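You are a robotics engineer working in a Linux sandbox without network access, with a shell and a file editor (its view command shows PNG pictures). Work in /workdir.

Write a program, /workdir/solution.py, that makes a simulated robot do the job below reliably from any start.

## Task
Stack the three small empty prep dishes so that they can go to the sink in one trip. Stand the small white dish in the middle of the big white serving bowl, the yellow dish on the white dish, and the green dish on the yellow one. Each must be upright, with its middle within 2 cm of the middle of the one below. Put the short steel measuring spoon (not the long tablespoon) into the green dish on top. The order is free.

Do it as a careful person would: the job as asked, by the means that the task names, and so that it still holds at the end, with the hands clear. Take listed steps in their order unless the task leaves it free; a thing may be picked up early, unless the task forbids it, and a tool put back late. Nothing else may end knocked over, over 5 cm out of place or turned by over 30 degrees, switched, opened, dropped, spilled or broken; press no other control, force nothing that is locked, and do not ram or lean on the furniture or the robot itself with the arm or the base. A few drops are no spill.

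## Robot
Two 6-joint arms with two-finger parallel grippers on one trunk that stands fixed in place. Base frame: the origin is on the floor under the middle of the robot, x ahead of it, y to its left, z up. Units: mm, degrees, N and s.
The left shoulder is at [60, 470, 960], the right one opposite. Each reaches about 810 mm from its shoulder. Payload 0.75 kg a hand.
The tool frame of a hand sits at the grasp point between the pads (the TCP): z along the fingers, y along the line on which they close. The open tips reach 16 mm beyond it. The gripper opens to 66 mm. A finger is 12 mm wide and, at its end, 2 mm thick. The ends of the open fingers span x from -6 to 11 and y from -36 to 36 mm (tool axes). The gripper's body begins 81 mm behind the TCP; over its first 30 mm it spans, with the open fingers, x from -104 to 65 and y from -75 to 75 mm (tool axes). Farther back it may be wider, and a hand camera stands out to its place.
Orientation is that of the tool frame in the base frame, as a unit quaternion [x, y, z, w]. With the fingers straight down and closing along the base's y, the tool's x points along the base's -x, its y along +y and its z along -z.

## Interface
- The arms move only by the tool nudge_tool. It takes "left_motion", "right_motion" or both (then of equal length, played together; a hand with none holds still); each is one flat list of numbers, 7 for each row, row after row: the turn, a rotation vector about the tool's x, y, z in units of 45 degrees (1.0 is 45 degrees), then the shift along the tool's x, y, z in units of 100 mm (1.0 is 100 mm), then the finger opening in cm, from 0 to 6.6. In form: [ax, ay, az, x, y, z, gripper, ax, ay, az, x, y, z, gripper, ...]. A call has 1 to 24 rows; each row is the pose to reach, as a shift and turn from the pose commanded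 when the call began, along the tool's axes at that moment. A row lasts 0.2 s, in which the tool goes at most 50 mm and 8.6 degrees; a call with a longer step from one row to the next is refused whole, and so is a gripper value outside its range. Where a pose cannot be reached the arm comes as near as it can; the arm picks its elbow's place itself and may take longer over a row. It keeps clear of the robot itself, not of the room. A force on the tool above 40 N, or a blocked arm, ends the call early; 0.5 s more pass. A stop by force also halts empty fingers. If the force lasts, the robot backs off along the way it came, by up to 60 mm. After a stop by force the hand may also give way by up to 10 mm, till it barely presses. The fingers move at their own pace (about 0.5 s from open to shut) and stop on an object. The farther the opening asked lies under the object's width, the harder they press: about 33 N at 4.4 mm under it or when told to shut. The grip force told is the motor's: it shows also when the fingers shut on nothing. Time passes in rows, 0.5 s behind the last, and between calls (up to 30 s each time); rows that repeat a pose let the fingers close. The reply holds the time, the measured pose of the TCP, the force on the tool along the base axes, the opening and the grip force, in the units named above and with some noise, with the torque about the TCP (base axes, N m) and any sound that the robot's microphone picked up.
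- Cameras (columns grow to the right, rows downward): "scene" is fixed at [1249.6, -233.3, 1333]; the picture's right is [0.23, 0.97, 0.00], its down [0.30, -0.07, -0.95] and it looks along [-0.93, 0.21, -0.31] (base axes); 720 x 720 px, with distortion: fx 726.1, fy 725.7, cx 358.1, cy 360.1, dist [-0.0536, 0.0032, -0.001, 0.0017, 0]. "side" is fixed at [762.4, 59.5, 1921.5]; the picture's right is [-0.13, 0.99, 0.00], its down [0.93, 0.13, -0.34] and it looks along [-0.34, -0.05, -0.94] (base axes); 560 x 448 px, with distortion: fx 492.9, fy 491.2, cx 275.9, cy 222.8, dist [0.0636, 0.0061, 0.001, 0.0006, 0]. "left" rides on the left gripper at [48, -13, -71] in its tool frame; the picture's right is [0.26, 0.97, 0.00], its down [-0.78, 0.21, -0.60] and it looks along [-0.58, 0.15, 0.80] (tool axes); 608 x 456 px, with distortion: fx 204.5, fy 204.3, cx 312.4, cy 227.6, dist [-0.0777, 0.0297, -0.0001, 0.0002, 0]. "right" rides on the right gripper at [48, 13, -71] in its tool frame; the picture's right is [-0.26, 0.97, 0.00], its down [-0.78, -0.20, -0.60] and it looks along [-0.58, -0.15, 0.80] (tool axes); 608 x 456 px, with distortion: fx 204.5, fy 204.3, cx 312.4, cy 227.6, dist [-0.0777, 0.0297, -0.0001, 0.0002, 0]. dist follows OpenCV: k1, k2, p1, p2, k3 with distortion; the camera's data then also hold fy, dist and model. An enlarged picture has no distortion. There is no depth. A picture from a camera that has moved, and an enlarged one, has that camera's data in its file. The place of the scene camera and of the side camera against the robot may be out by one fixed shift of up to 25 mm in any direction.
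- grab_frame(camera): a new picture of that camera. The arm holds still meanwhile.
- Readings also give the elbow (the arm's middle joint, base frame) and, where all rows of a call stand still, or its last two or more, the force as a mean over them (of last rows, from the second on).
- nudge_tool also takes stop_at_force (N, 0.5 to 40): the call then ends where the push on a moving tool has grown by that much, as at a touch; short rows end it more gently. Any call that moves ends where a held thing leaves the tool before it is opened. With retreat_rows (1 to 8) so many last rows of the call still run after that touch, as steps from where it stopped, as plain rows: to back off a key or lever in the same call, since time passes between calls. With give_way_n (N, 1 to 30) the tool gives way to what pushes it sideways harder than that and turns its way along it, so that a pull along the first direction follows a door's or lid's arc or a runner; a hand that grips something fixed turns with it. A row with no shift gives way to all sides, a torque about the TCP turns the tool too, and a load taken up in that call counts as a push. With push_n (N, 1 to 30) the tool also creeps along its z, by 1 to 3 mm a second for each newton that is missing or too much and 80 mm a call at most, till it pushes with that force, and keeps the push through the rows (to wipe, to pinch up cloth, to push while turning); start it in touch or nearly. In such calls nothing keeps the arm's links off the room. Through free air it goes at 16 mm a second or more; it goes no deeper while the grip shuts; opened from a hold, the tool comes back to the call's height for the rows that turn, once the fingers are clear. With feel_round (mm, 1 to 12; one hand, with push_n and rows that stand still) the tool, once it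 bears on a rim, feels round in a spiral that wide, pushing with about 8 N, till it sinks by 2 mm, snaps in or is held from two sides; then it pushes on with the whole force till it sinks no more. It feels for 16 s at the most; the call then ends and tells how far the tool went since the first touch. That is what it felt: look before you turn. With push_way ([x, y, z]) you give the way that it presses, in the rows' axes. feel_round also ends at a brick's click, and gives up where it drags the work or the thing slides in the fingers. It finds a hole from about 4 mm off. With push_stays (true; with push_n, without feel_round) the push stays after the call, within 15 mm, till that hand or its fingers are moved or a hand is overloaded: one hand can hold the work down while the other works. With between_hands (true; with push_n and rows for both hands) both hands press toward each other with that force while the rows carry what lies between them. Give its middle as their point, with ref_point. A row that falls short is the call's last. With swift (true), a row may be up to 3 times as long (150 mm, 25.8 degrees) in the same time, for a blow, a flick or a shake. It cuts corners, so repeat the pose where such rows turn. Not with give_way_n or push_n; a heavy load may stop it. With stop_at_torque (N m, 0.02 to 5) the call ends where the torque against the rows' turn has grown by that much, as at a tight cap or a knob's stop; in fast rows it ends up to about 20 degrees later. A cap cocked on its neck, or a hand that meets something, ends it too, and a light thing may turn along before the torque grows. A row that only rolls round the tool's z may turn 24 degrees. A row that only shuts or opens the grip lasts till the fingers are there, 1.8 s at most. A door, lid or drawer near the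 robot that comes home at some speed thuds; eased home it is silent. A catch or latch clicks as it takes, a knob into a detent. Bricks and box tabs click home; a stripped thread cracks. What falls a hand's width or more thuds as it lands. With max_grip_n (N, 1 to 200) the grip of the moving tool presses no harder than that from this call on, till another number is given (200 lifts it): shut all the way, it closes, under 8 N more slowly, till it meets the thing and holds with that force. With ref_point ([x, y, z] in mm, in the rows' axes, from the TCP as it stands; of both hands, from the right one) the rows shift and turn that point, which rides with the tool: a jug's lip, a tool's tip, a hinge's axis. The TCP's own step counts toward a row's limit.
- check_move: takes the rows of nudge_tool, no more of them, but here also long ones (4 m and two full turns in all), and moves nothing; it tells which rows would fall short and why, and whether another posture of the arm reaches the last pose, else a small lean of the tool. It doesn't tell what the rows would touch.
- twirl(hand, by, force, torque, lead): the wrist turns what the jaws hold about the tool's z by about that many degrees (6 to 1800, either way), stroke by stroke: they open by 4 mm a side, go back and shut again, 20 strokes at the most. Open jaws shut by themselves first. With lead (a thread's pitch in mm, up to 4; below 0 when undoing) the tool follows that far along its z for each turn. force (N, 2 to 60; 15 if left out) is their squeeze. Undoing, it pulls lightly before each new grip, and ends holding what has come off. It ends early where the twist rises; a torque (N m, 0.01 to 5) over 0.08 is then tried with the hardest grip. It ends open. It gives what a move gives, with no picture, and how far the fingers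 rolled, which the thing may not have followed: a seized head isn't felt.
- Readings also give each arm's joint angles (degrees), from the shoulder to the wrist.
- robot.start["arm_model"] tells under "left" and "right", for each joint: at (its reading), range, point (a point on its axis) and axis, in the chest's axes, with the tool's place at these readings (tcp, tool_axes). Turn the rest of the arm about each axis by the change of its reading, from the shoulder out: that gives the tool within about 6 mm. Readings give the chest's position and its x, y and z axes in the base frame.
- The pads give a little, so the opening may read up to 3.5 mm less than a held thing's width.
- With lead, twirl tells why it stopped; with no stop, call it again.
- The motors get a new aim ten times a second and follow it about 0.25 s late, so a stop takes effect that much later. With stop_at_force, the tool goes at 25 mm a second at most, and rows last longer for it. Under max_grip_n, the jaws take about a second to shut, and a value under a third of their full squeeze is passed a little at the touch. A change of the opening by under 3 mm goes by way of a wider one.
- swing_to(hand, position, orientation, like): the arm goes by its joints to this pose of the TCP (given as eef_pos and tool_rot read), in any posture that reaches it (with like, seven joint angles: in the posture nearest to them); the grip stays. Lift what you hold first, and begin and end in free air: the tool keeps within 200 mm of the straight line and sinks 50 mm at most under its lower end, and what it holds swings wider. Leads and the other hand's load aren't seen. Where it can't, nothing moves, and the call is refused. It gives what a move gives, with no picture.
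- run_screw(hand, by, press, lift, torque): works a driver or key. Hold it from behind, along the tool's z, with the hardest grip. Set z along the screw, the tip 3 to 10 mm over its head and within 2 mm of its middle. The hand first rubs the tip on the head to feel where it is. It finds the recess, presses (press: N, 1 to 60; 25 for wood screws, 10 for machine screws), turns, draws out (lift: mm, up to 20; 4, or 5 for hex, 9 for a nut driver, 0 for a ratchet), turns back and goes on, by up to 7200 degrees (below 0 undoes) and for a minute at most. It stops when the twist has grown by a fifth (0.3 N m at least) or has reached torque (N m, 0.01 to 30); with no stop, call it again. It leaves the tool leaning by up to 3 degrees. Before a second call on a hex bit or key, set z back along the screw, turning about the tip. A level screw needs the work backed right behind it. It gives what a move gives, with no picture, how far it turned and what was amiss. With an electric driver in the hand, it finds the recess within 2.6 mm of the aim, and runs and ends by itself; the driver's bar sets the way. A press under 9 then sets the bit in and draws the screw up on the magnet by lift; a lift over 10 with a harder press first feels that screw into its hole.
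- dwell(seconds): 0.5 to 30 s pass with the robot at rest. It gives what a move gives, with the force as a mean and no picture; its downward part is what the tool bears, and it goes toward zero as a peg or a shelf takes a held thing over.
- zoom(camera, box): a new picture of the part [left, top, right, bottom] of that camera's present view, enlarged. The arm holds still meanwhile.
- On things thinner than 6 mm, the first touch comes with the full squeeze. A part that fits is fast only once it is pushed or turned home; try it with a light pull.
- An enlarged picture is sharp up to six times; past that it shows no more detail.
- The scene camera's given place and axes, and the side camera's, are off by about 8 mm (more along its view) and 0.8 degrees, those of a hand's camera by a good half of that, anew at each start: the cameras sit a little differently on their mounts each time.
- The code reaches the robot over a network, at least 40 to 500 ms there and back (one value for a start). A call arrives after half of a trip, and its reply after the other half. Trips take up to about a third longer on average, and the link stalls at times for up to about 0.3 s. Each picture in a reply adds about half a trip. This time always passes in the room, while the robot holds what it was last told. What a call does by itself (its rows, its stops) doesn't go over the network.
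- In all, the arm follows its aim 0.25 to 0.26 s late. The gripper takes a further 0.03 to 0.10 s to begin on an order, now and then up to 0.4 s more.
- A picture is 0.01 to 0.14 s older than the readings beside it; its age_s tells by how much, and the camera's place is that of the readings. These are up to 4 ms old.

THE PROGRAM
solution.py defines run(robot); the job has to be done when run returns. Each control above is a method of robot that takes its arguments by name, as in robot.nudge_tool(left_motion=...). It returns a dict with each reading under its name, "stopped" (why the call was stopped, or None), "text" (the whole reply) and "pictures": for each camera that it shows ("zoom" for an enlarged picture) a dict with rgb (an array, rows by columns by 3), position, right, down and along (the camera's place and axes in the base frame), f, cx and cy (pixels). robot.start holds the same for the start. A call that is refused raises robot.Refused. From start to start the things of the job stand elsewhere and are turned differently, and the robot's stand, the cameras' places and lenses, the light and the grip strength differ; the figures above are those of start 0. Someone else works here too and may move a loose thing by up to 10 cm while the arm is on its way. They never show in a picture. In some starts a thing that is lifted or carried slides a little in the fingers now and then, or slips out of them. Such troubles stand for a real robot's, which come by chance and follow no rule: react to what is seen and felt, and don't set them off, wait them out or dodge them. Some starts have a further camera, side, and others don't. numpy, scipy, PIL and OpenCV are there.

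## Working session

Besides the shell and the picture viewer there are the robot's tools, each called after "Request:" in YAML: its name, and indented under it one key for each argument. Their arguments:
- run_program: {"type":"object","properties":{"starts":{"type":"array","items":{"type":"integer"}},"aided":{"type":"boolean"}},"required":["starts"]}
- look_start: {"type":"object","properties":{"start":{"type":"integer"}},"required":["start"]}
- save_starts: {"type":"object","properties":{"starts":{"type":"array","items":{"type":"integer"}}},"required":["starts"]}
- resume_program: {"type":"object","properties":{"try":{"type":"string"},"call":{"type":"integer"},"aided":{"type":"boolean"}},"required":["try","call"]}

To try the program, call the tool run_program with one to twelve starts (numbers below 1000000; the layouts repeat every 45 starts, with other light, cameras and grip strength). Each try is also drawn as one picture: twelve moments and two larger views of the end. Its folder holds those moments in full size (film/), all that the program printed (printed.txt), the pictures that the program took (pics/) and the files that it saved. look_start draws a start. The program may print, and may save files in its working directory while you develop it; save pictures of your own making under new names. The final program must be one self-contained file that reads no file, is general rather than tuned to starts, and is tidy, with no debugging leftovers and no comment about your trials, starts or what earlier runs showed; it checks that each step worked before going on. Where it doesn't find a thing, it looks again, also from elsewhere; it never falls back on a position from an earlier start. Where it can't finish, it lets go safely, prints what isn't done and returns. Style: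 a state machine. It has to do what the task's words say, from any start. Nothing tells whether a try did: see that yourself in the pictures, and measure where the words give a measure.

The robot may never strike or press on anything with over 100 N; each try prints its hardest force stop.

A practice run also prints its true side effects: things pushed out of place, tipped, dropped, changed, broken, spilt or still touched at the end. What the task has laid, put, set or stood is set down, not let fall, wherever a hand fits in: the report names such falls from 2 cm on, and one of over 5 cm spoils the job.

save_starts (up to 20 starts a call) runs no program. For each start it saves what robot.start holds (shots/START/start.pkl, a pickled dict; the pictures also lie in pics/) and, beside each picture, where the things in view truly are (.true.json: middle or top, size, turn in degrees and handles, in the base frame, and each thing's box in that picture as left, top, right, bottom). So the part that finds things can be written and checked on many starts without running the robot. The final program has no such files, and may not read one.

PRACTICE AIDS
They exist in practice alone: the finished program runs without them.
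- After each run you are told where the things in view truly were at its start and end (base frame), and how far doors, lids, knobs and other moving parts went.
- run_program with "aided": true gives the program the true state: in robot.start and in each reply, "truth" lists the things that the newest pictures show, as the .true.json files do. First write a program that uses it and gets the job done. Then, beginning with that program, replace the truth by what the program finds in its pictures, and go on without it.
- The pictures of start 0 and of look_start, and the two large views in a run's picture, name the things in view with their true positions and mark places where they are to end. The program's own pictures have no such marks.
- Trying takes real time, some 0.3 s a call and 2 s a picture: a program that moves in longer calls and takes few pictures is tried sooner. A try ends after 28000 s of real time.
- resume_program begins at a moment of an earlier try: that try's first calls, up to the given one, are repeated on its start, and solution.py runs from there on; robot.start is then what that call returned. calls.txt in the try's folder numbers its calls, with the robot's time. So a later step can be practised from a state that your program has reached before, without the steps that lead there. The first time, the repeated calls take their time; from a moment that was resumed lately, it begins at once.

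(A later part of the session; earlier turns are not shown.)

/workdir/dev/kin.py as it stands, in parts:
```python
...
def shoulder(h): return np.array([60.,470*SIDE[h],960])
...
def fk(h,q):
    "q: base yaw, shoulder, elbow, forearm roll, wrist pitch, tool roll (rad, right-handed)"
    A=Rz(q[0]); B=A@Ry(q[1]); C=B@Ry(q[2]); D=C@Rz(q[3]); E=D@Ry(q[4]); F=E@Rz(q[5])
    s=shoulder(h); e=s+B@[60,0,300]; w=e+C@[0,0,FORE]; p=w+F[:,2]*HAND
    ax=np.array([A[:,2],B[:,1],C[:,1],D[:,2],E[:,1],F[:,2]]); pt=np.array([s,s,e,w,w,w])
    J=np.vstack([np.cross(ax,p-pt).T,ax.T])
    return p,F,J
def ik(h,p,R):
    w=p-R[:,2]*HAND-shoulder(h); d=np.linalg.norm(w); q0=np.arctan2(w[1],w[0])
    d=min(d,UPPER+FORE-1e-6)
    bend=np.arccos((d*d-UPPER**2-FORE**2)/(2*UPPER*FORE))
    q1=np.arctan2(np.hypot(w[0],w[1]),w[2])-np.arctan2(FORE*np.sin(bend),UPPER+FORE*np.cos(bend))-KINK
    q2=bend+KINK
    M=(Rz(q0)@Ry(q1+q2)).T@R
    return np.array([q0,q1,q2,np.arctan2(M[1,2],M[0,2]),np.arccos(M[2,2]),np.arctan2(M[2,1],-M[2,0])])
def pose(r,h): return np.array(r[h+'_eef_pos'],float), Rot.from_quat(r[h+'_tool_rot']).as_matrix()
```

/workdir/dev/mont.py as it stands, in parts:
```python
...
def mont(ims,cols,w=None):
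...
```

```bash
cd /workdir; cat dev/vis.py dev/t1.py dev/exp3.py dev/lay.py dev/mont.py
```

```text
import cv2, numpy as np
from scipy.spatial.transform import Rotation as Rot
UP=np.array([0.,0,1])
def unit(v): return v/np.maximum(np.linalg.norm(v,axis=-1,keepdims=True),1e-9)
def arc(r,z,rho,a0,a1,n=24):
    a=np.radians(np.linspace(a0,a1,n)); return np.c_[r+rho*np.cos(a),z+rho*np.sin(a),np.cos(a),np.sin(a)]
G=dict(R=45.,rho=2.7,body0=43.3,body1=42.5,glaze=42.,inner=39.6,foot=2.,H=46.,BR=125.,brho=2.5,ring=45.,ringz=-92.)
BOWL_WALL=np.array([[124,-8],[120,-25],[112,-45],[100,-63],[84,-79],[66,-91],[50,-97]],float)
def profile(kind):
    if kind!='bowl':
        return np.vstack([arc(G['R']-G['rho'],-G['rho'],G['rho'],100,-2),arc(G['body1']-G['foot'],-G['H']+G['foot'],G['foot'],-4,-90)])
    return arc(G['BR']-G['brho'],-G['brho'],G['brho'],120,-10)
class View:
    def __init__(s,pic,counter=(1,.82,.48)):
        s.rgb=cv2.GaussianBlur(pic['rgb'].astype(np.float32),(0,0),0.7); s.eye=np.array(pic['position'],float)
        s.axes=np.array([pic['right'],pic['down'],pic['along']],float); s.f=np.array([pic['f'],pic.get('fy',pic['f'])]); s.c=np.array([pic['cx'],pic['cy']])
        s.dist=np.array(pic.get('dist',np.zeros(5))); s.size=np.array(s.rgb.shape[1::-1]); s.counter=np.array(counter)
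        s.solids=[]
    def project(s,X):
        v=(X-s.eye)@s.axes.T; z=np.maximum(v[...,2:],1e-3); m=np.clip(v[...,:2]/z,-3,3); r=(m*m).sum(-1,keepdims=True); k1,k2,p1,p2,_=s.dist
        x,y=m[...,:1],m[...,1:]
        m=m*(1+k1*r+k2*r*r)+np.concatenate([2*p1*x*y+p2*(r+2*x*x),p1*(r+2*y*y)+2*p2*x*y],-1)
        return m*s.f+s.c
    def inside(s,uv,m=2): return ((uv>m)&(uv<s.size-1-m)).all(-1)
    def sample(s,img,uv):
        uv=uv.astype(np.float32); return cv2.remap(img,uv[...,0],uv[...,1],cv2.INTER_LINEAR,borderMode=cv2.BORDER_REPLICATE)
    def hidden(s,X,solids):
        d=X-s.eye; n=np.linalg.norm(d,axis=1,keepdims=True); t=np.arange(10,min(n.max(),220),3.)
        P=s.eye+(d/n)[:,None]*t[:,None]; hit=np.zeros(P.shape[:2],bool)
        for f in solids: hit|=f(P)
        return (hit&(t<n)).any(1)
def fingers(p,R,opening,m=2.5):
    def f(P):
        L=(P-p)@R; b=16-L[...,2]; y=np.abs(L[...,1])-opening/2
        return (b>-m)&(b<100)&(np.abs(L[...,0]-1)<np.minimum(6+.38*b,30)+m)&(y>.11*b-m)&(y<np.minimum(2+.42*b,23)+m)
    return f
def cylinder(c,a,m=2.):
    def f(P):
        d=P-c; z=d@a; return (z<m)&(z>-46-m)&((d*d).sum(-1)-z*z<(44+m)**2)
    return f
# edge kinds
TINT,INNER,OUTER,LINE=range(4)
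def outline(kind,c,a,eye,buried=False,n=72):
    """points, tangents, outward vectors, edge kind, tag"""
    e=eye-c; h=e@a; u=e-h*a; d=np.linalg.norm(u); u=unit(u); w=np.cross(a,u)
    ph=(np.arange(n)+.5)*2*np.pi/n; co=np.cos(ph); rad=co[:,None]*u+np.sin(ph)[:,None]*w; tan=np.cross(a,rad); out=[]
    def add(m,P,T,N,k,tag):
        if m.any(): out.append((P[m],T[m],N[m],np.full(m.sum(),k),np.full(m.sum(),tag)))
    pr=profile(kind); f=pr[:,2]*(d*co[:,None]-pr[:,0])+pr[:,3]*(h-pr[:,1])
    cross=(f[:,:-1]>0)&(f[:,1:]<=0); i=cross.argmax(1); p=pr[i]; ok=cross.any(1)
    P=c+rad*p[:,:1]+a*p[:,1:2]; N=rad*p[:,2:3]+a*p[:,3:4]
    if kind=='bowl':
        add(ok,P,tan,N,TINT,0)
        add(~ok&(h>0),c+rad*(G['BR']-G['brho']),tan,rad,OUTER,6)
        r=c+rad*G['ring']+a*G['ringz']; t=-G['ringz']/max(h-G['ringz'],1); x=r+(eye-r)*t-c
        add((np.linalg.norm(x,axis=1)<G['BR']-8)|(h<0),r,tan,rad,LINE,7)
    else:
        top=p[:,1]>-10; white=kind=='white'; edge=OUTER if white else TINT
        if white: add(ok&top&(i<22),P,tan,N,edge,0)
        if not buried: add(ok&~top&(i>25),P,tan,N,edge,1)
        near=d*co>G['R']; seen=near|(h>0.12*d); O=rad-.5*a*co[:,None]
        if white:
            v=unit(np.cross(tan,c+rad*42-eye)); v*=np.sign((v*O).sum(1))[:,None]
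            add(near|(h>0.5*d),c+rad*(G['R']-G['rho'])-a*G['rho']-v*G['rho'],tan,-O,INNER,2)
        else: add(seen,c+rad*G['glaze'],tan,-O,TINT,3)
        if d>G['R']+4:
            z=np.r_[-4,-7.,np.linspace(-12,-G['H']+4,9)]; r=np.where(z>-9,G['R'],np.interp(z,[-G['H'],-9],[G['body1'],G['body0']]))
            sl=(G['body0']-G['body1'])/37*(z<-9); cs=np.clip((r+sl*(h-z))/d,-1,1)
            for sg in (-1,1):
                rd=cs[:,None]*u+sg*np.sqrt(1-cs*cs)[:,None]*w; P=c+rd*r[:,None]+a*z[:,None]
                k=(-G['rho']-z)/np.maximum(h-z,1e-3); x=P+(eye-P)*k[:,None]-c; x-=(x@a)[:,None]*a
                add((z>-9)|(np.linalg.norm(x,axis=1)>G['R']-1)|(h<0),P,a+rd*sl[:,None],rd,edge,np.nan if 0 else 4)
                out[-1][4][:2]=5
    return [np.concatenate(x) for x in zip(*out)]
def tint(kind,counter):
    w={'yellow':(.5,.5,-1),'green':(-1,1,0)}.get(kind,(-.5,-.5,1))
    return np.array(w)/counter*counter.mean()*{'yellow':.8,'green':1.5}.get(kind,1)
def fit(view,parts,c0,a0,sp,sa,solids=(),starts=None,reach=(8,6,4,3,2,2),full=False):
    def model(c,a):
        out=[]
        for k,(kind,off) in enumerate(parts):
            cc=c+off*[1,1,0]+a*off[2]; P,T,N,K,tag=outline(kind,cc,a,view.eye,buried=k>1)
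            m=np.ones(len(P),bool)
            others=[cylinder(c+o*[1,1,0]+a*o[2],a,0.) for kd,o in parts[k+1:]]
            if k and parts[0][0]=='bowl':
                h=(view.eye-c)@a; z=(P-c)@a; x=P+(view.eye-P)*(-z/np.maximum(h-z,1e-3))[:,None]-c
                m&=(z>0)|(h<0)|(np.linalg.norm(x,axis=1)<G['BR']-6)
            m&=~view.hidden(P,list(view.solids)+list(solids)+others)
            for o in others if np.linalg.norm(view.eye-c)>150 else ():
                t=np.arange(2,140,3.); m&=~o(P[:,None]+unit(view.eye-P)[:,None]*t[:,None]).any(1)
            if kind=='bowl' and len(parts)>1: m&=K!=LINE
            out.append((P[m],T[m],N[m],K[m],np.tile(tint(kind,view.counter),(m.sum(),1)),tag[m]+10*k))
        return [np.concatenate(x) for x in zip(*out)]
    def measure(P,T,N,K,W,S):
        uv=view.project(P); t=unit(view.project(P+unit(T)*.2)-uv); n=t[:,::-1]*[1,-1]; n*=np.sign(((view.project(P+N*.2)-uv)*n).sum(1))[:,None]
        s=np.arange(-S-2,S+2.1,.5); q=uv[:,None]+n[:,None]*s[:,None]
        prof=(view.sample(view.rgb,q)*2+view.sample(view.rgb,q+t[:,None]*1.5)+view.sample(view.rgb,q-t[:,None]*1.5))/4
        prof=prof/(prof.mean((1,2),keepdims=True)+10); lum=prof.mean(2); col=(prof*W[:,None]).sum(2)
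        dc=col[:,2:-6]-col[:,6:-2]; dl=lum[:,2:-6]-lum[:,6:-2]; ln=(lum[:,:-8]+lum[:,8:])/2-lum[:,4:-4]
        k=K[:,None]; r=np.select([k==TINT,k==INNER,k==OUTER],[dc,-dl*-1*0+dl*-1,dc+.7*np.abs(dl)],ln*2)
        r=np.where(k==INNER,dl,r)
        return uv,n,s[4:-4],np.maximum(r,0),view.inside(uv,S+2)
    def refine(c,a,reach):
        X=None
        for it,S in enumerate(reach):
            P,T,N,K,W,tag=model(c,a)
            if len(P)<12: return None
            uv,n,s,r,ok=measure(P,T,N,K,W,S)
            if ok.sum()<12: return None
            i=np.clip((r*np.exp(-(s/S)**2)).argmax(1),1,len(s)-2); row=np.arange(len(P))
            for _ in range(2): i=np.clip(i+(r[row,i+1]>r[row,i])*1-(r[row,i-1]>r[row,i]),1,len(s)-2)
            l,m,h=r[row,i-1],r[row,i],r[row,i+1]; res=s[i]+np.clip(.25*(h-l)/np.maximum(2*m-l-h,1e-6),-.5,.5)
            strength=m*m/(m*m+.06**2)*((m>=l)&(m>=h))*ok
            D=[np.broadcast_to(e,P.shape) for e in np.eye(3)]+[np.cross(e,P-c)*np.pi/180 for e in np.eye(3)[:2]]
            J=np.stack([((view.project(P+d*.1)-uv)*n).sum(1)*10 for d in D],1)
            prior=1/np.r_[np.broadcast_to(sp,3),sa,sa]**2; back=np.r_[c0-c,np.degrees(np.cross(a,a0))[:2]]; x=np.zeros(5); sc=max(S/3,.6)
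            for _ in range(4):
                w=strength/(1+((res-J@x)/sc)**2)**2/(2*sc)**2 if _ else strength/(1+(res/(2*sc))**2)/(2*sc)**2
                A=J.T@(J*w[:,None])+np.diag(prior); x=np.linalg.solve(A,J.T@(w*res)+prior*back)
            c=c+x[:3]; a=Rot.from_rotvec(np.r_[x[3:],0],degrees=True).apply(a); res=res-J@x
        good=strength*np.exp(-(res/1.)**2); back=back-x
        return dict(c=c,a=a,q=good.sum()/ok.sum(),n=int(ok.sum()),score=good.sum()/(ok.sum()+10)-.01*(prior*back*back).sum(),cov=np.linalg.inv(A),uv=uv[ok],nn=n[ok],res=res[ok],w=strength[ok],tag=tag[ok],mm=np.linalg.norm(P-view.eye,axis=1)[ok]/view.f[0])
    out=[refine(c,a0,reach) for c in (starts if starts is not None else [c0])]; out=[o for o in out if o]
    return max(out,key=lambda o:o['score']) if out else None
def draw(view,fits,z=2):
    im=cv2.resize(np.clip(view.rgb[...,::-1]*1.2,0,255).astype(np.uint8),None,fx=z,fy=z,interpolation=cv2.INTER_CUBIC)
    for F in fits:
        if F:
            for u,r,w in zip(F['uv'],F['res'],F['w']): cv2.circle(im,tuple(np.round((u+.5)*z-.5).astype(int)),1+(z>1),(255,0,0) if abs(r)<1 and w>.4 else (0,0,255),-1)
    return im
import sys,json,time,collections;sys.path.insert(0,'/workdir/dev')
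from kin import *; from mont import *; from vis import *
np.set_printoptions(suppress=True,precision=1,linewidth=220)
L=pickle.load(open('/workdir/runs/007_start0/log.pkl','rb'))
E={e['tag']:e for e in L if 'pic' in e}
ims=[];stat=collections.defaultdict(list)
grid=np.array([[x,y,z] for x in(-1,0,1) for y in (-1,0,1) for z in (-1,0,1)])*6.
for t in ('far','mid','hover','at','lift','over','down20'):
  for k in ('white','yellow','green'):
    e=E[f'{k} {t}']; V=View(e['pic']); V.solids=[fingers(*e['pose'],e['opening'])]; c=np.array(e['T'][k]['centre'])+UP*23
    t0=time.time(); F=fit(V,[(k,np.zeros(3))],c,UP,15,5,starts=c+grid)
    print(k,t,'q %.2f n %d'%(F['q'],F['n']),F['c']-c,'tilt',np.degrees(F['a'][:2]),'tool',(F['c']-e['pose'][0])@e['pose'][1],np.degrees(F['a']@e['pose'][1]),'sd',np.sqrt(np.diag(F['cov'])),'%.1fs'%(time.time()-t0))
    for g in set(F['tag']):
        m=(F['tag']==g)&(F['w']>.5)
        if m.any(): stat[k,g].append(np.median((F['res']*F['mm'])[m]))
    u=V.project(c-UP*20).astype(int); 
    if t in('mid','hover','lift','over'): ims.append(lab(draw(V,[F])[max(0,u[1]*2-200):u[1]*2+200,max(0,u[0]*2-280):u[0]*2+280],k+t))
for k in sorted(stat): print(k,np.array(stat[k]))
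cv2.imwrite('/tmp/m1.jpg',mont(ims,3))
NAMES={'bowl':'serving bowl','white':'dish of diced onion','yellow':'dish of chopped cilantro','green':'dish of lime juice','spoon':'steel measuring spoon'}
UP=np.array([0,0,1.])
def run(robot):
    A={h:Arm(robot,h) for h in SIDE}
    np.set_printoptions(suppress=True,precision=1,linewidth=200)
    T={}; out=open('out.txt','w')
    def upd(r):
        for t in r.get('truth',[]):
            for k,n in NAMES.items():
                if t['name']==n and 'centre' in t: T[k]=t
    upd(robot.start); sc=robot.start['pictures']['scene']
    def pic(a,tag,cam=None,box=None):
        r=robot.zoom(camera=cam or a.h,box=box) if box else robot.grab_frame(camera=cam or a.h); upd(r)
        LOG.append(dict(tag=tag,pic=list(r['pictures'].values())[0],cam=cam or a.h,h=a.h,pose=a.pose,T=dict(T),opening=a.r[a.h+'_opening']))
    def zoomat(a,p,size,tag):
        v=p-sc['position']; z=v@sc['along']; u=sc['cx']+sc['f']*v@sc['right']/z; w=sc['cy']+sc['f']*v@sc['down']/z; s=sc['f']*size/z/2
        pic(a,tag,'scene',[max(0,int(u-s)),int(w-s),min(720,int(u+s)),int(w+s)])
    def C(k): return np.array(T[k]['centre'])
    def say(a,k,t): print(k,t,C(k),'tilt',T[k]['tilt'],'open',a.r[a.h+'_opening'],a.r[a.h+'_finger_force'],'tcp',a.pose[0],a.r[a.h+'_contact_force'],file=out)
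    def grasp(h,top,th,sg,depth,turn=0):
        d=top-shoulder(h); psi=np.degrees(np.arctan2(d[1],d[0]))+turn
        R=rot(UP,psi)@rot([0,1,0],-th)@DOWN; f=rot(UP,psi)[:,0]
        tip=top-sg*42*R[:,1]-UP*depth+f*depth*np.tan(np.radians(th))*0.5
        return tip-16*R[:,2],R
    A['right'].swing([260,-400,1160],DOWN)
    for lvl,(k,h,th,sg,depth,turn) in enumerate((('white','left',15,1,18,-30),('yellow','left',48,1,14,-15),('green','right',30,-1,16,20))):
        a=A[h]; top=C(k)+UP*23; p,R=grasp(h,top,th,sg,depth,turn); back=(shoulder(h)-p)*[1,1,0]; back/=np.linalg.norm(back)
        a.swing(p+UP*150+back*90,R,g=3.0); pic(a,k+' far')
        a.line(p+UP*80+back*40,R); pic(a,k+' mid')
        a.settle(p+UP*35+back*5,R); pic(a,k+' hover'); zoomat(a,top,200,k+' z hover')
        a.settle(p,R); pic(a,k+' at'); say(a,k,'at')
        a.grip(0); pic(a,k+' shut'); say(a,k,'shut'); zoomat(a,top,160,k+' z shut')
        a.line(p+UP*25,R); pic(a,k+' lift'); say(a,k,'lift'); zoomat(a,top+UP*20,160,k+' z lift')
        off=R.T@(C(k)+UP*23-a.pose[0])
        a.line(p+UP*130+back*70,R); pic(a,k+' high'); say(a,k,'high')
        goal=C('bowl')*[1,1,0]+UP*(918+46*(lvl+1))
        p,R=grasp(h,goal,th,sg,depth,turn); p=goal-R@off; back=(shoulder(h)-p)*[1,1,0]; back/=np.linalg.norm(back)
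        a.swing(p*[1,1,0]+UP*1110+back*90,R); pic(a,k+' over'); say(a,k,'over')
        a.line(p+UP*40+back*10,R); pic(a,k+' down40'); say(a,k,'40')
        for hgt in (20,10,10,5,2,0,-2):
            err=goal+UP*(hgt-23)-C(k); a.line(a.pose[0]+err if hgt>2 else a.pose[0]-UP*2.5,R); pic(a,k+f' down{hgt}'); say(a,k,hgt)
            if hgt in(5,-2): zoomat(a,goal,260,k+' z down')
        a.grip(2.0); pic(a,k+' open'); say(a,k,'open')
        p=a.pose[0]; a.line(p+UP*35+back*5,R); pic(a,k+' left'); say(a,k,'left')
        a.line(p*[1,1,0]+UP*1110+back*70,R,g=6.6); pic(a,k+' away')
        R=rot(UP,-45*SIDE[h])@rot([0,1,0],-15)@DOWN
        a.swing(goal*[1,1,0]+UP*1150+back*130,R); pic(a,k+' survey'); zoomat(a,goal,260,k+' z end')
        if lvl==1: a.swing([260,400,1160],DOWN)
    pickle.dump(LOG,open('log.pkl','wb'))
import json,glob,numpy as np
def layout(s):
    th={}
    for f in glob.glob(f'/workdir/shots/{s}/pics/*.true.json'):
        for t in json.load(open(f))['things']:
            if 'centre' in t: th[t['name']]=t
    return {k:th[n] for n,k in (('serving bowl','bowl'),('dish of diced onion','white'),('dish of chopped cilantro','yellow'),('dish of lime juice','green'),('steel measuring spoon','spoon'))}
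if __name__=='__main__':
  for s in range(45):
    L=layout(s); d=lambda k,y:int(np.hypot(L[k]['centre'][0]-60,L[k]['centre'][1]-y))
    b=np.array(L['bowl']['centre'][:2])
    print(s,'bowl L/R',d('bowl',470),d('bowl',-470),'W',d('white',470),d('white',-470),'Y',d('yellow',470),d('yellow',-470),'G',d('green',470),d('green',-470),'s',d('spoon',-470),'| to bowl',[int(np.linalg.norm(np.array(L[k]['centre'][:2])-b)) for k in ('white','yellow','green','spoon')])
import sys,cv2,numpy as np,os
def mont(ims,cols,w=None):
    ims=[i for i in ims if i is not None]
    h0=max(i.shape[0] for i in ims);w0=max(i.shape[1] for i in ims)
    rows=(len(ims)+cols-1)//cols
    M=np.zeros((rows*h0,cols*w0,3),np.uint8)
    for k,i in enumerate(ims):
        M[k//cols*h0:k//cols*h0+i.shape[0],k%cols*w0:k%cols*w0+i.shape[1]]=i
    if w: M=cv2.resize(M,None,fx=w/M.shape[1],fy=w/M.shape[1],interpolation=cv2.INTER_AREA)
    return M
def lab(i,t):
    i=i.copy();cv2.putText(i,str(t),(5,22),0,0.7,(0,0,0),4);cv2.putText(i,str(t),(5,22),0,0.7,(0,255,255),2);return i
```

View /workdir/start0/pics/000_scene.png

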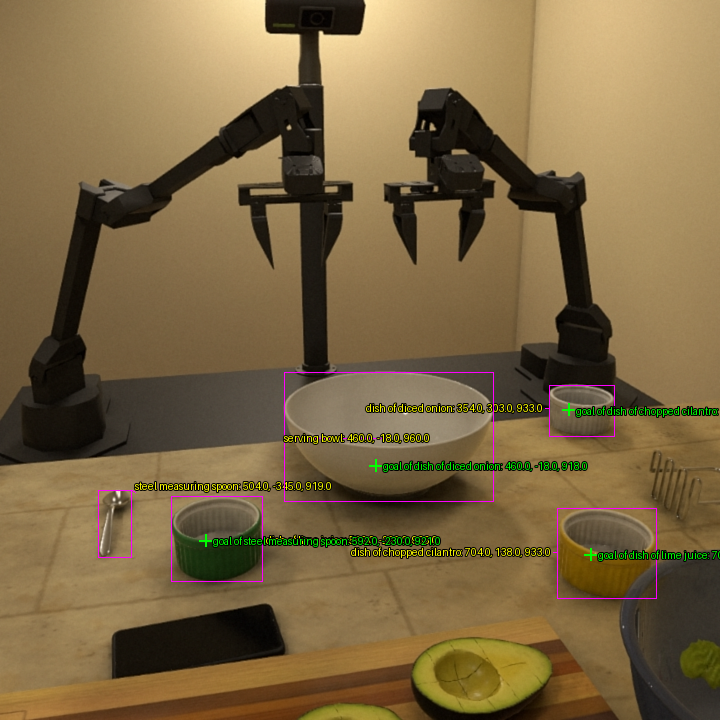

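```bash
cd /workdir; python dev/t1.py 2>&1 | tail -40; ls shots/3/pics; python dev/lay.py
```

```text
white far q 0.78 n 122 [-3.4 -6.9  7. ] tilt [-1.  1.] tool [-50.4  71.4 164.6] [-13.8  -0.3 -55.6] sd [0.7 0.5 1.2 0.8 0.8] 0.5s
yellow far q 0.90 n 120 [-1.6 -3.4  8.1] tilt [-1.8  1. ] tool [ 38.6  56.2 163.1] [-41.1  -1.  -39.9] sd [0.5 0.3 0.6 0.5 0.4] 0.4s
green far q 0.64 n 118 [-0.4 -7.4  2.8] tilt [-0.3  2.2] tool [ -4.7 -78.5 160. ] [-29.    2.3 -49.4] sd [0.8 0.3 1.1 0.8 0.6] 0.4s
white mid q 0.71 n 109 [-2.6 -5.5  5.2] tilt [-0.9  0.8] tool [-26.1  55.9  72.5] [-12.6  -1.1 -55.9] sd [0.4 0.3 0.7 0.6 0.5] 0.4s
yellow mid q 0.86 n 118 [-1.2 -2.4  6.9] tilt [-1.3  0.9] tool [23.5 47.9 76.5] [-41.9   0.1 -39.1] sd [0.3 0.2 0.3 0.3 0.3] 0.4s
green mid q 0.63 n 107 [-3.9 -5.6  6.2] tilt [-0.1  2.4] tool [  6.2 -55.8  78.2] [-29.9   2.2 -48.8] sd [0.4 0.2 0.6 0.6 0.4] 0.4s
white hover q 0.61 n 118 [-2.1 -4.3  4.6] tilt [-0.7  0.9] tool [ 0.  39.  30.6] [-13.9  -0.1 -55.6] sd [0.2 0.2 0.3 0.4 0.4] 0.5s
yellow hover q 0.80 n 96 [-1.5 -1.6  6.4] tilt [-1.2  0.8] tool [ 6.1 41.9 20.3] [-41.1  -0.5 -39.9] sd [0.2 0.1 0.2 0.2 0.2] 0.5s
green hover q 0.55 n 91 [-7.2 -4.  10.5] tilt [-1.5  2.3] tool [ 10.4 -42.   19.2] [-29.    2.5 -49.4] sd [0.4 0.1 0.7 0.3 0.4] 0.4s
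white at q 0.57 n 106 [-1.5 -3.6  4.4] tilt [-0.7  1.1] tool [-5.7 39.3 -4.5] [-13.6   0.1 -55.7] sd [0.2 0.2 0.2 0.3 0.3] 0.5s
yellow at q 0.72 n 57 [-2.1 -1.3  6.4] tilt [-1.6  0.1] tool [-8.9 39.3 -3.2] [-41.8  -0.6 -39.2] sd [0.6 0.2 0.5 0.4 0.8] 0.4s
green at q 0.48 n 81 [-5.7 -2.   8. ] tilt [0.4 2.7] tool [ -4.1 -40.  -10.6] [-30.4   1.5 -48.5] sd [0.4 0.2 0.4 0.3 0.4] 0.3s
white lift q 0.67 n 69 [-0.6 -3.   4.1] tilt [2.1 2. ] tool [-2.  39.6 -3. ] [-13.6   2.5 -55.6] sd [0.3 0.2 0.4 0.5 0.3] 0.4s
yellow lift q 0.77 n 41 [-3.3 -0.5  6. ] tilt [-3.5  1.5] tool [-4.7 36.7 -7.2] [-40.  -1. -41.] sd [0.7 0.3 0.6 0.6 0.8] 0.4s
green lift q 0.59 n 58 [-5.5 -2.2  9.9] tilt [0.7 2.8] tool [ -0.8 -39.7 -14.3] [-29.3   2.1 -49.2] sd [0.5 0.2 0.6 0.4 0.5] 0.3s
white over q 0.36 n 66 [-2.3 -3.5  4.4] tilt [2.9 2.3] tool [-2.  39.2 -3.3] [-12.5   3.1 -55.8] sd [0.7 0.3 1.3 1.4 0.5] 0.4s
yellow over q 0.86 n 41 [-2.9 -0.6  6.6] tilt [-1.8  3.6] tool [-4.7 37.2 -6.4] [-40.2   0.1 -40.8] sd [0.6 0.3 0.5 0.6 0.7] 0.3s
green over q 0.41 n 57 [-2.6 -6.8  8.8] tilt [-1.7  1.6] tool [ -1.1 -40.  -13.6] [-29.2   2.  -49.3] sd [0.5 0.2 0.6 0.4 0.5] 0.4s
white down20 q 0.55 n 70 [-1.2 -4.1  5.1] tilt [3.2 2. ] tool [-1.8 39.9 -2.7] [-13.4   3.4 -55.6] sd [0.4 0.2 0.5 0.5 0.3] 0.4s
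yellow down20 q 0.78 n 42 [-2.6 -0.6  6.3] tilt [-1.5  3.1] tool [-4.4 37.  -6.8] [-40.   -0.3 -41.1] sd [0.6 0.4 0.5 0.7 0.7] 0.3s
green down20 q 0.51 n 58 [-2.1 -6.2  7.4] tilt [-0.7  1.2] tool [ -0.8 -40.5 -12.2] [-29.9   1.1 -48.9] sd [0.4 0.2 0.5 0.3 0.4] 0.3s
('green', np.int64(1)) [ 0.  -0.  -0.1 -0.  -0.   0.  -0. ]
('green', np.int64(3)) [ 0.1  0.   0.  -0.  -0.  -0.1 -0. ]
('green', np.int64(4)) [ 0.9  0.9  0.1  0.4  0.1 -0.1 -0.3]
('green', np.int64(5)) [ 1.1  0.2 -1.  -0.6  0.1]
('white', np.int64(0)) [-0.1 -0.1 -0.  -0.1 -0.  -0.1 -0. ]
('white', np.int64(1)) [-0.1 -0.1 -0.1 -0.  -0.   0.1 -0. ]
('white', np.int64(2)) [-0.3 -0.1 -0.  -0.1 -0.  -0.1 -0. ]
('white', np.int64(4)) [0.1 0.4 0.3 0.2 0.1 0.3]
('white', np.int64(5)) [-0.6 -0.6 -0.6 -0.6 -0.4]
('yellow', np.int64(1)) [-0.1 -0.1 -0.  -0.  -0.  -0.  -0.1]
('yellow', np.int64(3)) [-0.  -0.  -0.  -0.  -0.1 -0.1 -0. ]
('yellow', np.int64(4)) [-0.   0.   0.  -0.   0.1  0.1  0.1]
('yellow', np.int64(5)) [ 0.  -0.7 -0.9]
000_left.json
000_left.png
000_left.true.json
000_right.json
000_right.png
000_right.true.json
000_scene.json
000_scene.png
000_scene.true.json
000_side.json
000_side.png
000_side.true.json
0 bowl L/R 630 603 W 338 827 Y 724 885 G 879 583 s 461 | to bowl [338, 289, 249, 329]
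1 bowl L/R 623 603 W 335 762 Y 455 796 G 845 492 s 314 | to bowl [297, 240, 242, 314]
2 bowl L/R 562 648 W 467 936 Y 633 941 G 854 691 s 508 | to bowl [303, 297, 293, 318]
3 bowl L/R 549 621 W 365 795 Y 553 893 G 857 649 s 431 | to bowl [224, 272, 309, 300]
4 bowl L/R 543 630 W 357 857 Y 624 942 G 761 527 s 349 | to bowl [270, 319, 227, 299]
5 bowl L/R 618 508 W 331 765 Y 675 778 G 805 650 s 391 | to bowl [324, 282, 245, 219]
6 bowl L/R 701 597 W 383 843 Y 563 789 G 921 529 s 403 | to bowl [385, 236, 237, 242]
7 bowl L/R 725 693 W 542 961 Y 622 868 G 983 697 s 553 | to bowl [359, 220, 266, 325]
8 bowl L/R 593 566 W 367 804 Y 620 860 G 930 604 s 303 | to bowl [290, 296, 338, 303]
9 bowl L/R 657 656 W 425 878 Y 593 872 G 970 623 s 420 | to bowl [321, 232, 325, 316]
10 bowl L/R 704 634 W 436 837 Y 746 910 G 971 664 s 416 | to bowl [333, 277, 268, 254]
11 bowl L/R 449 706 W 368 1012 Y 609 918 G 718 709 s 481 | to bowl [318, 262, 270, 303]
12 bowl L/R 502 687 W 460 935 Y 663 1019 G 820 690 s 463 | to bowl [251, 352, 318, 354]
13 bowl L/R 522 618 W 322 785 Y 602 843 G 772 702 s 437 | to bowl [225, 245, 269, 238]
14 bowl L/R 529 646 W 394 864 Y 625 883 G 767 530 s 440 | to bowl [242, 255, 251, 264]
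15 bowl L/R 480 646 W 252 906 Y 589 848 G 696 696 s 437 | to bowl [309, 238, 230, 213]
16 bowl L/R 486 659 W 339 896 Y 641 926 G 821 610 s 381 | to bowl [261, 306, 335, 362]
17 bowl L/R 562 610 W 289 823 Y 620 881 G 865 559 s 388 | to bowl [304, 277, 304, 330]
18 bowl L/R 638 717 W 466 977 Y 627 942 G 878 672 s 493 | to bowl [336, 231, 254, 362]
19 bowl L/R 606 660 W 408 869 Y 741 956 G 865 598 s 505 | to bowl [279, 307, 270, 413]
20 bowl L/R 651 613 W 365 844 Y 543 826 G 941 519 s 335 | to bowl [347, 237, 311, 299]
21 bowl L/R 525 640 W 329 884 Y 520 881 G 742 563 s 383 | to bowl [288, 241, 220, 359]
22 bowl L/R 700 717 W 418 807 Y 604 870 G 800 500 s 332 | to bowl [296, 196, 244, 398]
23 bowl L/R 567 740 W 380 978 Y 657 1008 G 713 566 s 492 | to bowl [319, 270, 220, 367]
24 bowl L/R 541 600 W 351 759 Y 541 874 G 801 661 s 384 | to bowl [212, 274, 271, 268]
25 bowl L/R 616 556 W 378 833 Y 637 831 G 886 519 s 308 | to bowl [330, 276, 271, 326]
26 bowl L/R 669 706 W 429 843 Y 585 910 G 944 584 s 566 | to bowl [278, 235, 324, 219]
27 bowl L/R 631 568 W 363 910 Y 523 739 G 897 478 s 345 | to bowl [411, 188, 278, 267]
28 bowl L/R 651 651 W 416 875 Y 602 885 G 933 676 s 426 | to bowl [321, 244, 282, 308]
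29 bowl L/R 635 661 W 359 830 Y 620 898 G 913 590 s 408 | to bowl [309, 239, 294, 348]
30 bowl L/R 631 656 W 333 785 Y 613 894 G 890 528 s 357 | to bowl [306, 241, 294, 317]
31 bowl L/R 657 657 W 452 852 Y 735 950 G 816 547 s 409 | to bowl [282, 293, 195, 256]
32 bowl L/R 771 491 W 415 708 Y 621 715 G 1049 433 s 293 | to bowl [379, 264, 299, 319]
33 bowl L/R 660 585 W 383 703 Y 627 831 G 918 442 s 337 | to bowl [279, 249, 295, 262]
34 bowl L/R 551 591 W 317 806 Y 588 871 G 819 469 s 300 | to bowl [275, 285, 277, 318]
35 bowl L/R 505 673 W 334 954 Y 566 951 G 842 632 s 525 | to bowl [320, 282, 338, 242]
36 bowl L/R 592 566 W 388 844 Y 585 855 G 938 479 s 425 | to bowl [315, 289, 352, 219]
37 bowl L/R 570 591 W 403 840 Y 635 829 G 920 653 s 415 | to bowl [276, 249, 354, 218]
38 bowl L/R 488 626 W 384 874 Y 542 847 G 817 519 s 399 | to bowl [253, 236, 332, 422]
39 bowl L/R 545 627 W 304 821 Y 602 926 G 795 537 s 346 | to bowl [274, 303, 256, 324]
40 bowl L/R 657 679 W 465 853 Y 598 886 G 910 691 s 469 | to bowl [261, 223, 256, 256]
41 bowl L/R 611 560 W 379 865 Y 614 846 G 845 487 s 392 | to bowl [354, 286, 238, 214]
42 bowl L/R 620 552 W 446 805 Y 588 818 G 877 660 s 449 | to bowl [282, 266, 277, 256]
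43 bowl L/R 592 609 W 415 895 Y 577 881 G 909 681 s 419 | to bowl [324, 272, 321, 298]
44 bowl L/R 625 625 W 363 768 Y 612 887 G 803 531 s 386 | to bowl [275, 263, 197, 243]
```

```bash
cd /workdir; cat > /tmp/v.py <<'E'
import sys;sys.path.insert(0,'/workdir/dev')
from kin import *; from mont import *
L=pickle.load(open('/workdir/runs/007_start0/log.pkl','rb'))
E={e['tag']:e for e in L if 'pic' in e}
ims=[lab(cv2.resize(E[t]['pic']['rgb'][...,::-1],(608,456) if ' z ' not in t else (456,456)),t) for t in ('yellow hover','yellow over','green survey','yellow z hover','yellow z shut','white z down')]
cv2.imwrite('/tmp/m1.jpg',mont(ims,3))
E
python /tmp/v.py
```

```text
(no output)
```

View /tmp/m1.jpg

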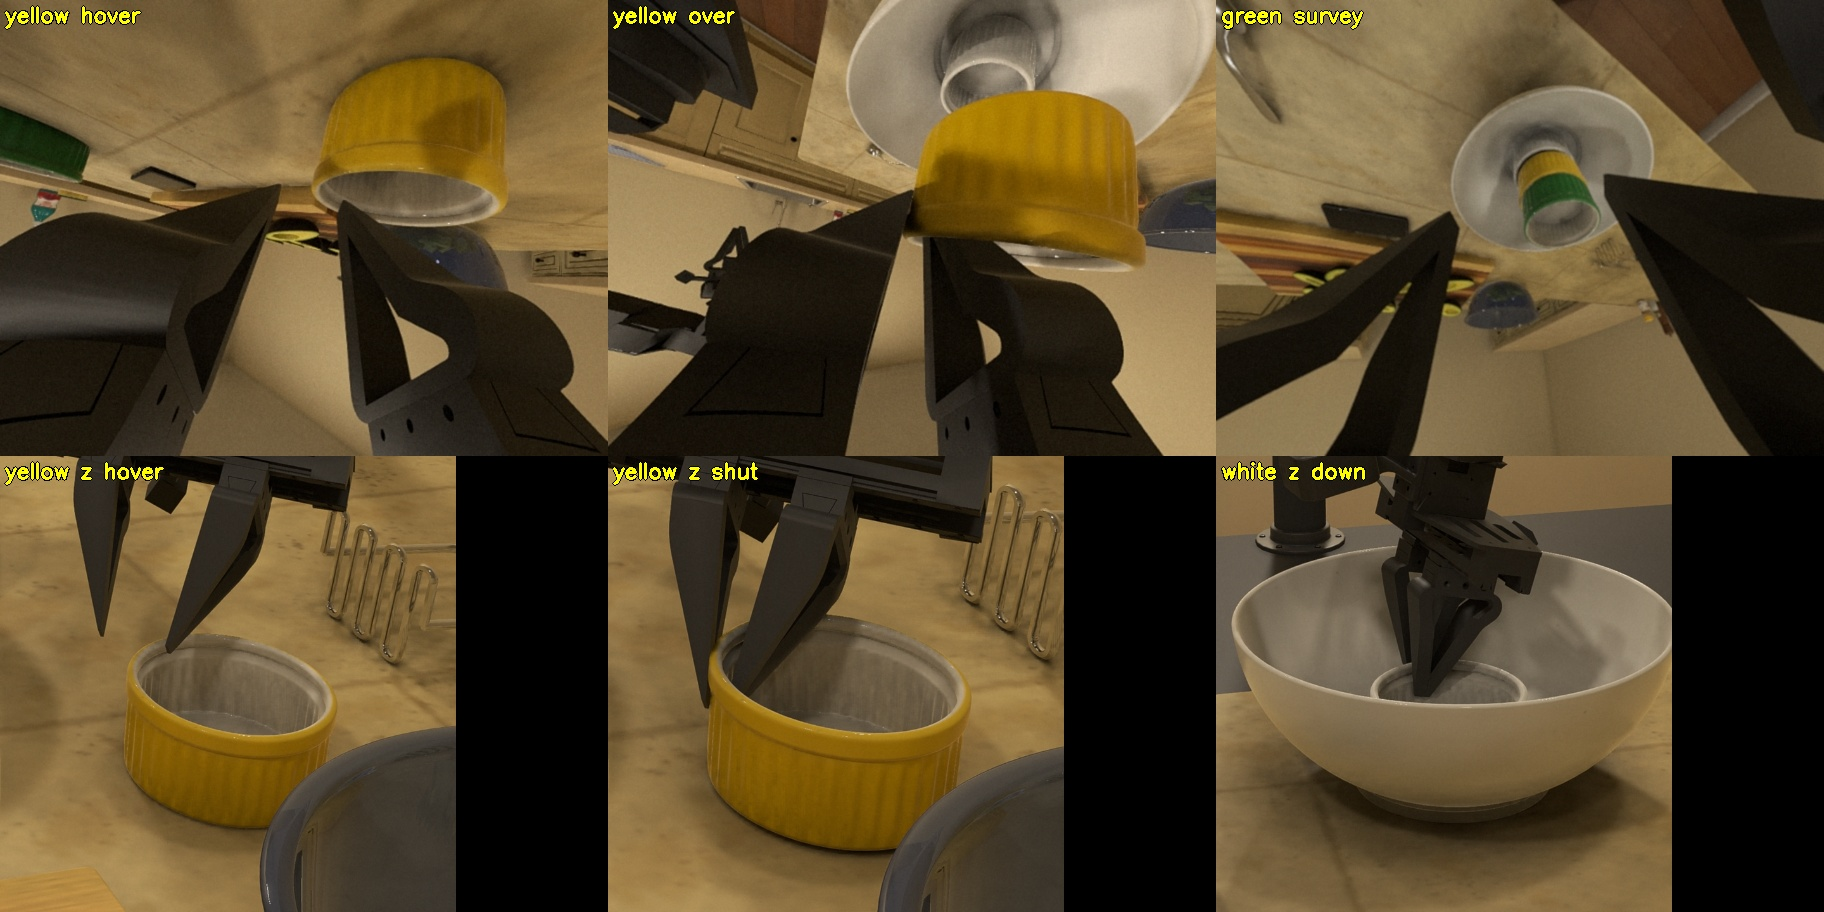

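```bash
cd /workdir; cat > /tmp/v.py <<'E'
import sys,json;sys.path.insert(0,'/workdir/dev')
from kin import *; from mont import *
np.set_printoptions(suppress=True,precision=2,linewidth=200)
L=pickle.load(open('/workdir/runs/007_start0/log.pkl','rb'))
for e in L:
    if 'want' in e:
        h=e['h'];p,R=pose(e['r'],h);q=ik(h,p,R);D=np.linalg.norm(p-R[:,2]*HAND-shoulder(h)); pw,Rw,_=fk(h,e['want'])
        if D>545: print(h[0],'D %.0f r %.0f'%(D,np.hypot(*(p-shoulder(h))[:2])),'F',np.round(e['r'][h+'_contact_force']),'err',np.round(p-pw,1),'e',np.degrees(e['e'][1:3]),e['sg'][1:3],np.degrees(e['x'][1]))
print(json.load(open('/workdir/shots/0/pics/000_scene.true.json')))
L=pickle.load(open('/workdir/runs/004_start0/log.pkl','rb'))
ims=[lab(cv2.resize(list(r['pictures'].values())[0]['rgb'][...,::-1],None,fx=1,fy=1),t) for t,r in L if t in('zs','grab') and r.get('pictures')]
cv2.imwrite('/tmp/m1.jpg',mont(ims[:3],3))
E
python /tmp/v.py
```

```text
l D 586 r 526 F [-16.  23. -18.] err [  1.6  -3.9 -10.2] e [ 0.37 -0.72] [ 1. -1.] [-0.44  0.82]
l D 604 r 600 F [-4.  6. -1.] err [-3.1  0.3 -2.9] e [ 1.68 -3.76] [ 1. -1.] [0.66 0.89]
l D 605 r 611 F [-9. 11. -3.] err [ 0.3  0.7 -1.3] e [ 0.67 -1.88] [ 1. -1.] [0.22 0.85]
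l D 605 r 615 F [ 6. -8.  2.] err [ 0.9 -0.9 -7.5] e [ 1.   -3.19] [1. 1.] [0.2  0.84]
l D 606 r 613 F [-2.  2. -4.] err [-0.3  0.7  8.1] e [-1.04 -0.6 ] [-1. -1.] [0.   1.03]
l D 604 r 615 F [ 19. -24.   3.] err [-0.1 -0.9 -3.1] e [-1.5  -1.51] [-1.  1.] [-0.2   1.13]
l D 603 r 615 F [ 19. -24.   4.] err [ 0.2 -0.3  2.4] e [-1.58 -0.7 ] [-1.  1.] [-0.28  1.17]
l D 602 r 616 F [  8. -11.   9.] err [-0.5 -1.  -1. ] e [ 0.86 -1.39] [1. 1.] [-0.28  1.17]
l D 601 r 615 F [-1.  1. -5.] err [-0.2  0.5  2.7] e [-0.39 -2.86] [-1.  1.] [0.03 1.01]
l D 605 r 606 F [-10.  12.  -4.] err [-0.7  0.4  1.4] e [ 2.37 -4.68] [ 1. -1.] [0.68 1.35]
l D 605 r 549 F [ 2. -2. -4.] err [  2.1  -3.5 -12.2] e [ 1.48 -5.34] [ 1. -1.] [0.34 1.26]
l D 597 r 500 F [ 19. -24.  19.] err [-1.   1.4 14.4] e [-2.55  2.1 ] [-1.  1.] [-0.72  1.64]
l D 551 r 620 F [ 24. -11.   8.] err [-0.  2. -0.] e [-2.27  1.15] [-1.  1.] [-0.65  1.63]
l D 565 r 673 F [-22.  12.  -4.] err [ 1.3 -2.2 -1.8] e [ 0.77 -1.41] [ 1. -1.] [-0.76  1.53]
l D 583 r 704 F [-29.  15.  -4.] err [-2.4 -0.9 -1.2] e [ 1.27 -2.49] [ 1. -1.] [-0.49  1.64]
l D 586 r 707 F [-29.  14.  -6.] err [-0.7 -2.8 -0.2] e [ 0.47 -0.82] [ 1. -1.] [-0.72  1.52]
l D 583 r 704 F [ 33. -17.   4.] err [-2.   0.5 -6.9] e [-2.21  0.  ] [-1.  1.] [-0.71  1.51]
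l D 579 r 709 F [ 2. -2.  8.] err [-1.2  0.5  1.7] e [ 1.34 -0.61] [1. 1.] [-0.53  1.64]
l D 580 r 711 F [-11.   6.   3.] err [0.1 0.4 0.7] e [ 1.26 -1.88] [ 1. -1.] [-0.49  1.67]
l D 587 r 711 F [ -4.   3. -12.] err [1.1 1.1 1.9] e [-2.3  -1.13] [-1. -1.] [-0.54  1.71]
l D 558 r 639 F [ 25. -13.   3.] err [-0.9  1.1 -1.1] e [-2.04 -0.65] [-1.  1.] [-0.39  1.67]
l D 592 r 503 F [-13.  17. -14.] err [ 1.5 -1.1 -1.1] e [ 0.27 -0.06] [ 1. -1.] [-0.8   1.08]
r D 575 r 581 F [-17. -20. -14.] err [-1.8  1.1 -2. ] e [ 0.22 -0.29] [ 1. -1.] [-1.08  1.31]
r D 570 r 590 F [1. 2. 5.] err [0.2 0.4 1.1] e [ 0.58 -0.11] [1. 1.] [-0.92  1.35]
r D 567 r 591 F [-5. -6. -1.] err [ 1.   0.6 -1.9] e [0.21 0.3 ] [0. 1.] [-0.92  1.35]
r D 567 r 591 F [17. 18.  4.] err [-0.1  1.  -2.2] e [-2.39 -0.07] [-1.  1.] [-0.97  1.4 ]
r D 565 r 591 F [20. 23.  6.] err [0.1 1.1 1.5] e [-2.57  0.65] [-1.  1.] [-1.02  1.45]
r D 566 r 591 F [10. 12.  0.] err [-0.2  0.1  2.9] e [-2.55  0.74] [0. 1.] [-1.02  1.45]
r D 566 r 591 F [10. 13.  1.] err [ 0.2 -0.   2.9] e [-2.53  0.84] [0. 1.] [-1.02  1.45]
r D 565 r 593 F [-16. -19.  -9.] err [ 1.   1.1 -4.8] e [-0.03  0.38] [1. 1.] [-1.16  1.32]
r D 580 r 591 F [-11. -12.  -7.] err [1.9 0.8 1.2] e [-0.14  0.46] [ 1. -1.] [-1.3   1.26]
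r D 572 r 475 F [-13. -15. -14.] err [1.1 0.9 1.8] e [-0.02  0.93] [ 1. -1.] [-0.99  1.  ]
{'time_s': 0.0, 'things': [{'name': 'dish of diced onion', 'centre': [354.0, 303.0, 933.0], 'size': [90.0, 88.0, 46.0], 'yaw': 103.0, 'tilt': 0, 'foot_top_z': [910.0, 956.0], 'box': [549, 385, 614, 436]}, {'name': 'serving bowl', 'top': [460.0, -18.0, 918.0], 'size': [88.0, 88.0], 'yaw': -90.0}, {'name': 'dish of chopped cilantro', 'centre': [704.0, 138.0, 933.0], 'size': [90.0, 88.0, 46.0], 'yaw': -153.0, 'tilt': 0, 'foot_top_z': [910.0, 956.0], 'box': [557, 508, 656, 598]}, {'name': 'dish of lime juice', 'centre': [592.0, -230.0, 933.0], 'size': [90.0, 88.0, 46.0], 'yaw': -88.0, 'tilt': 0, 'foot_top_z': [910.0, 956.0], 'box': [171, 496, 262, 581]}, {'name': 'steel measuring spoon', 'centre': [504.0, -345.0, 919.0], 'size': [125.0, 30.0, 19.0], 'yaw': 178.0, 'tilt': 0, 'foot_top_z': [910.0, 929.0], 'box': [98, 490, 131, 557]}, {'name': 'serving bowl', 'centre': [460.0, -18.0, 960.0], 'size': [250.0, 246.0, 100.0], 'yaw': -90.0, 'tilt': 0, 'foot_top_z': [910.0, 1010.0], 'box': [284, 372, 493, 501]}]}
```

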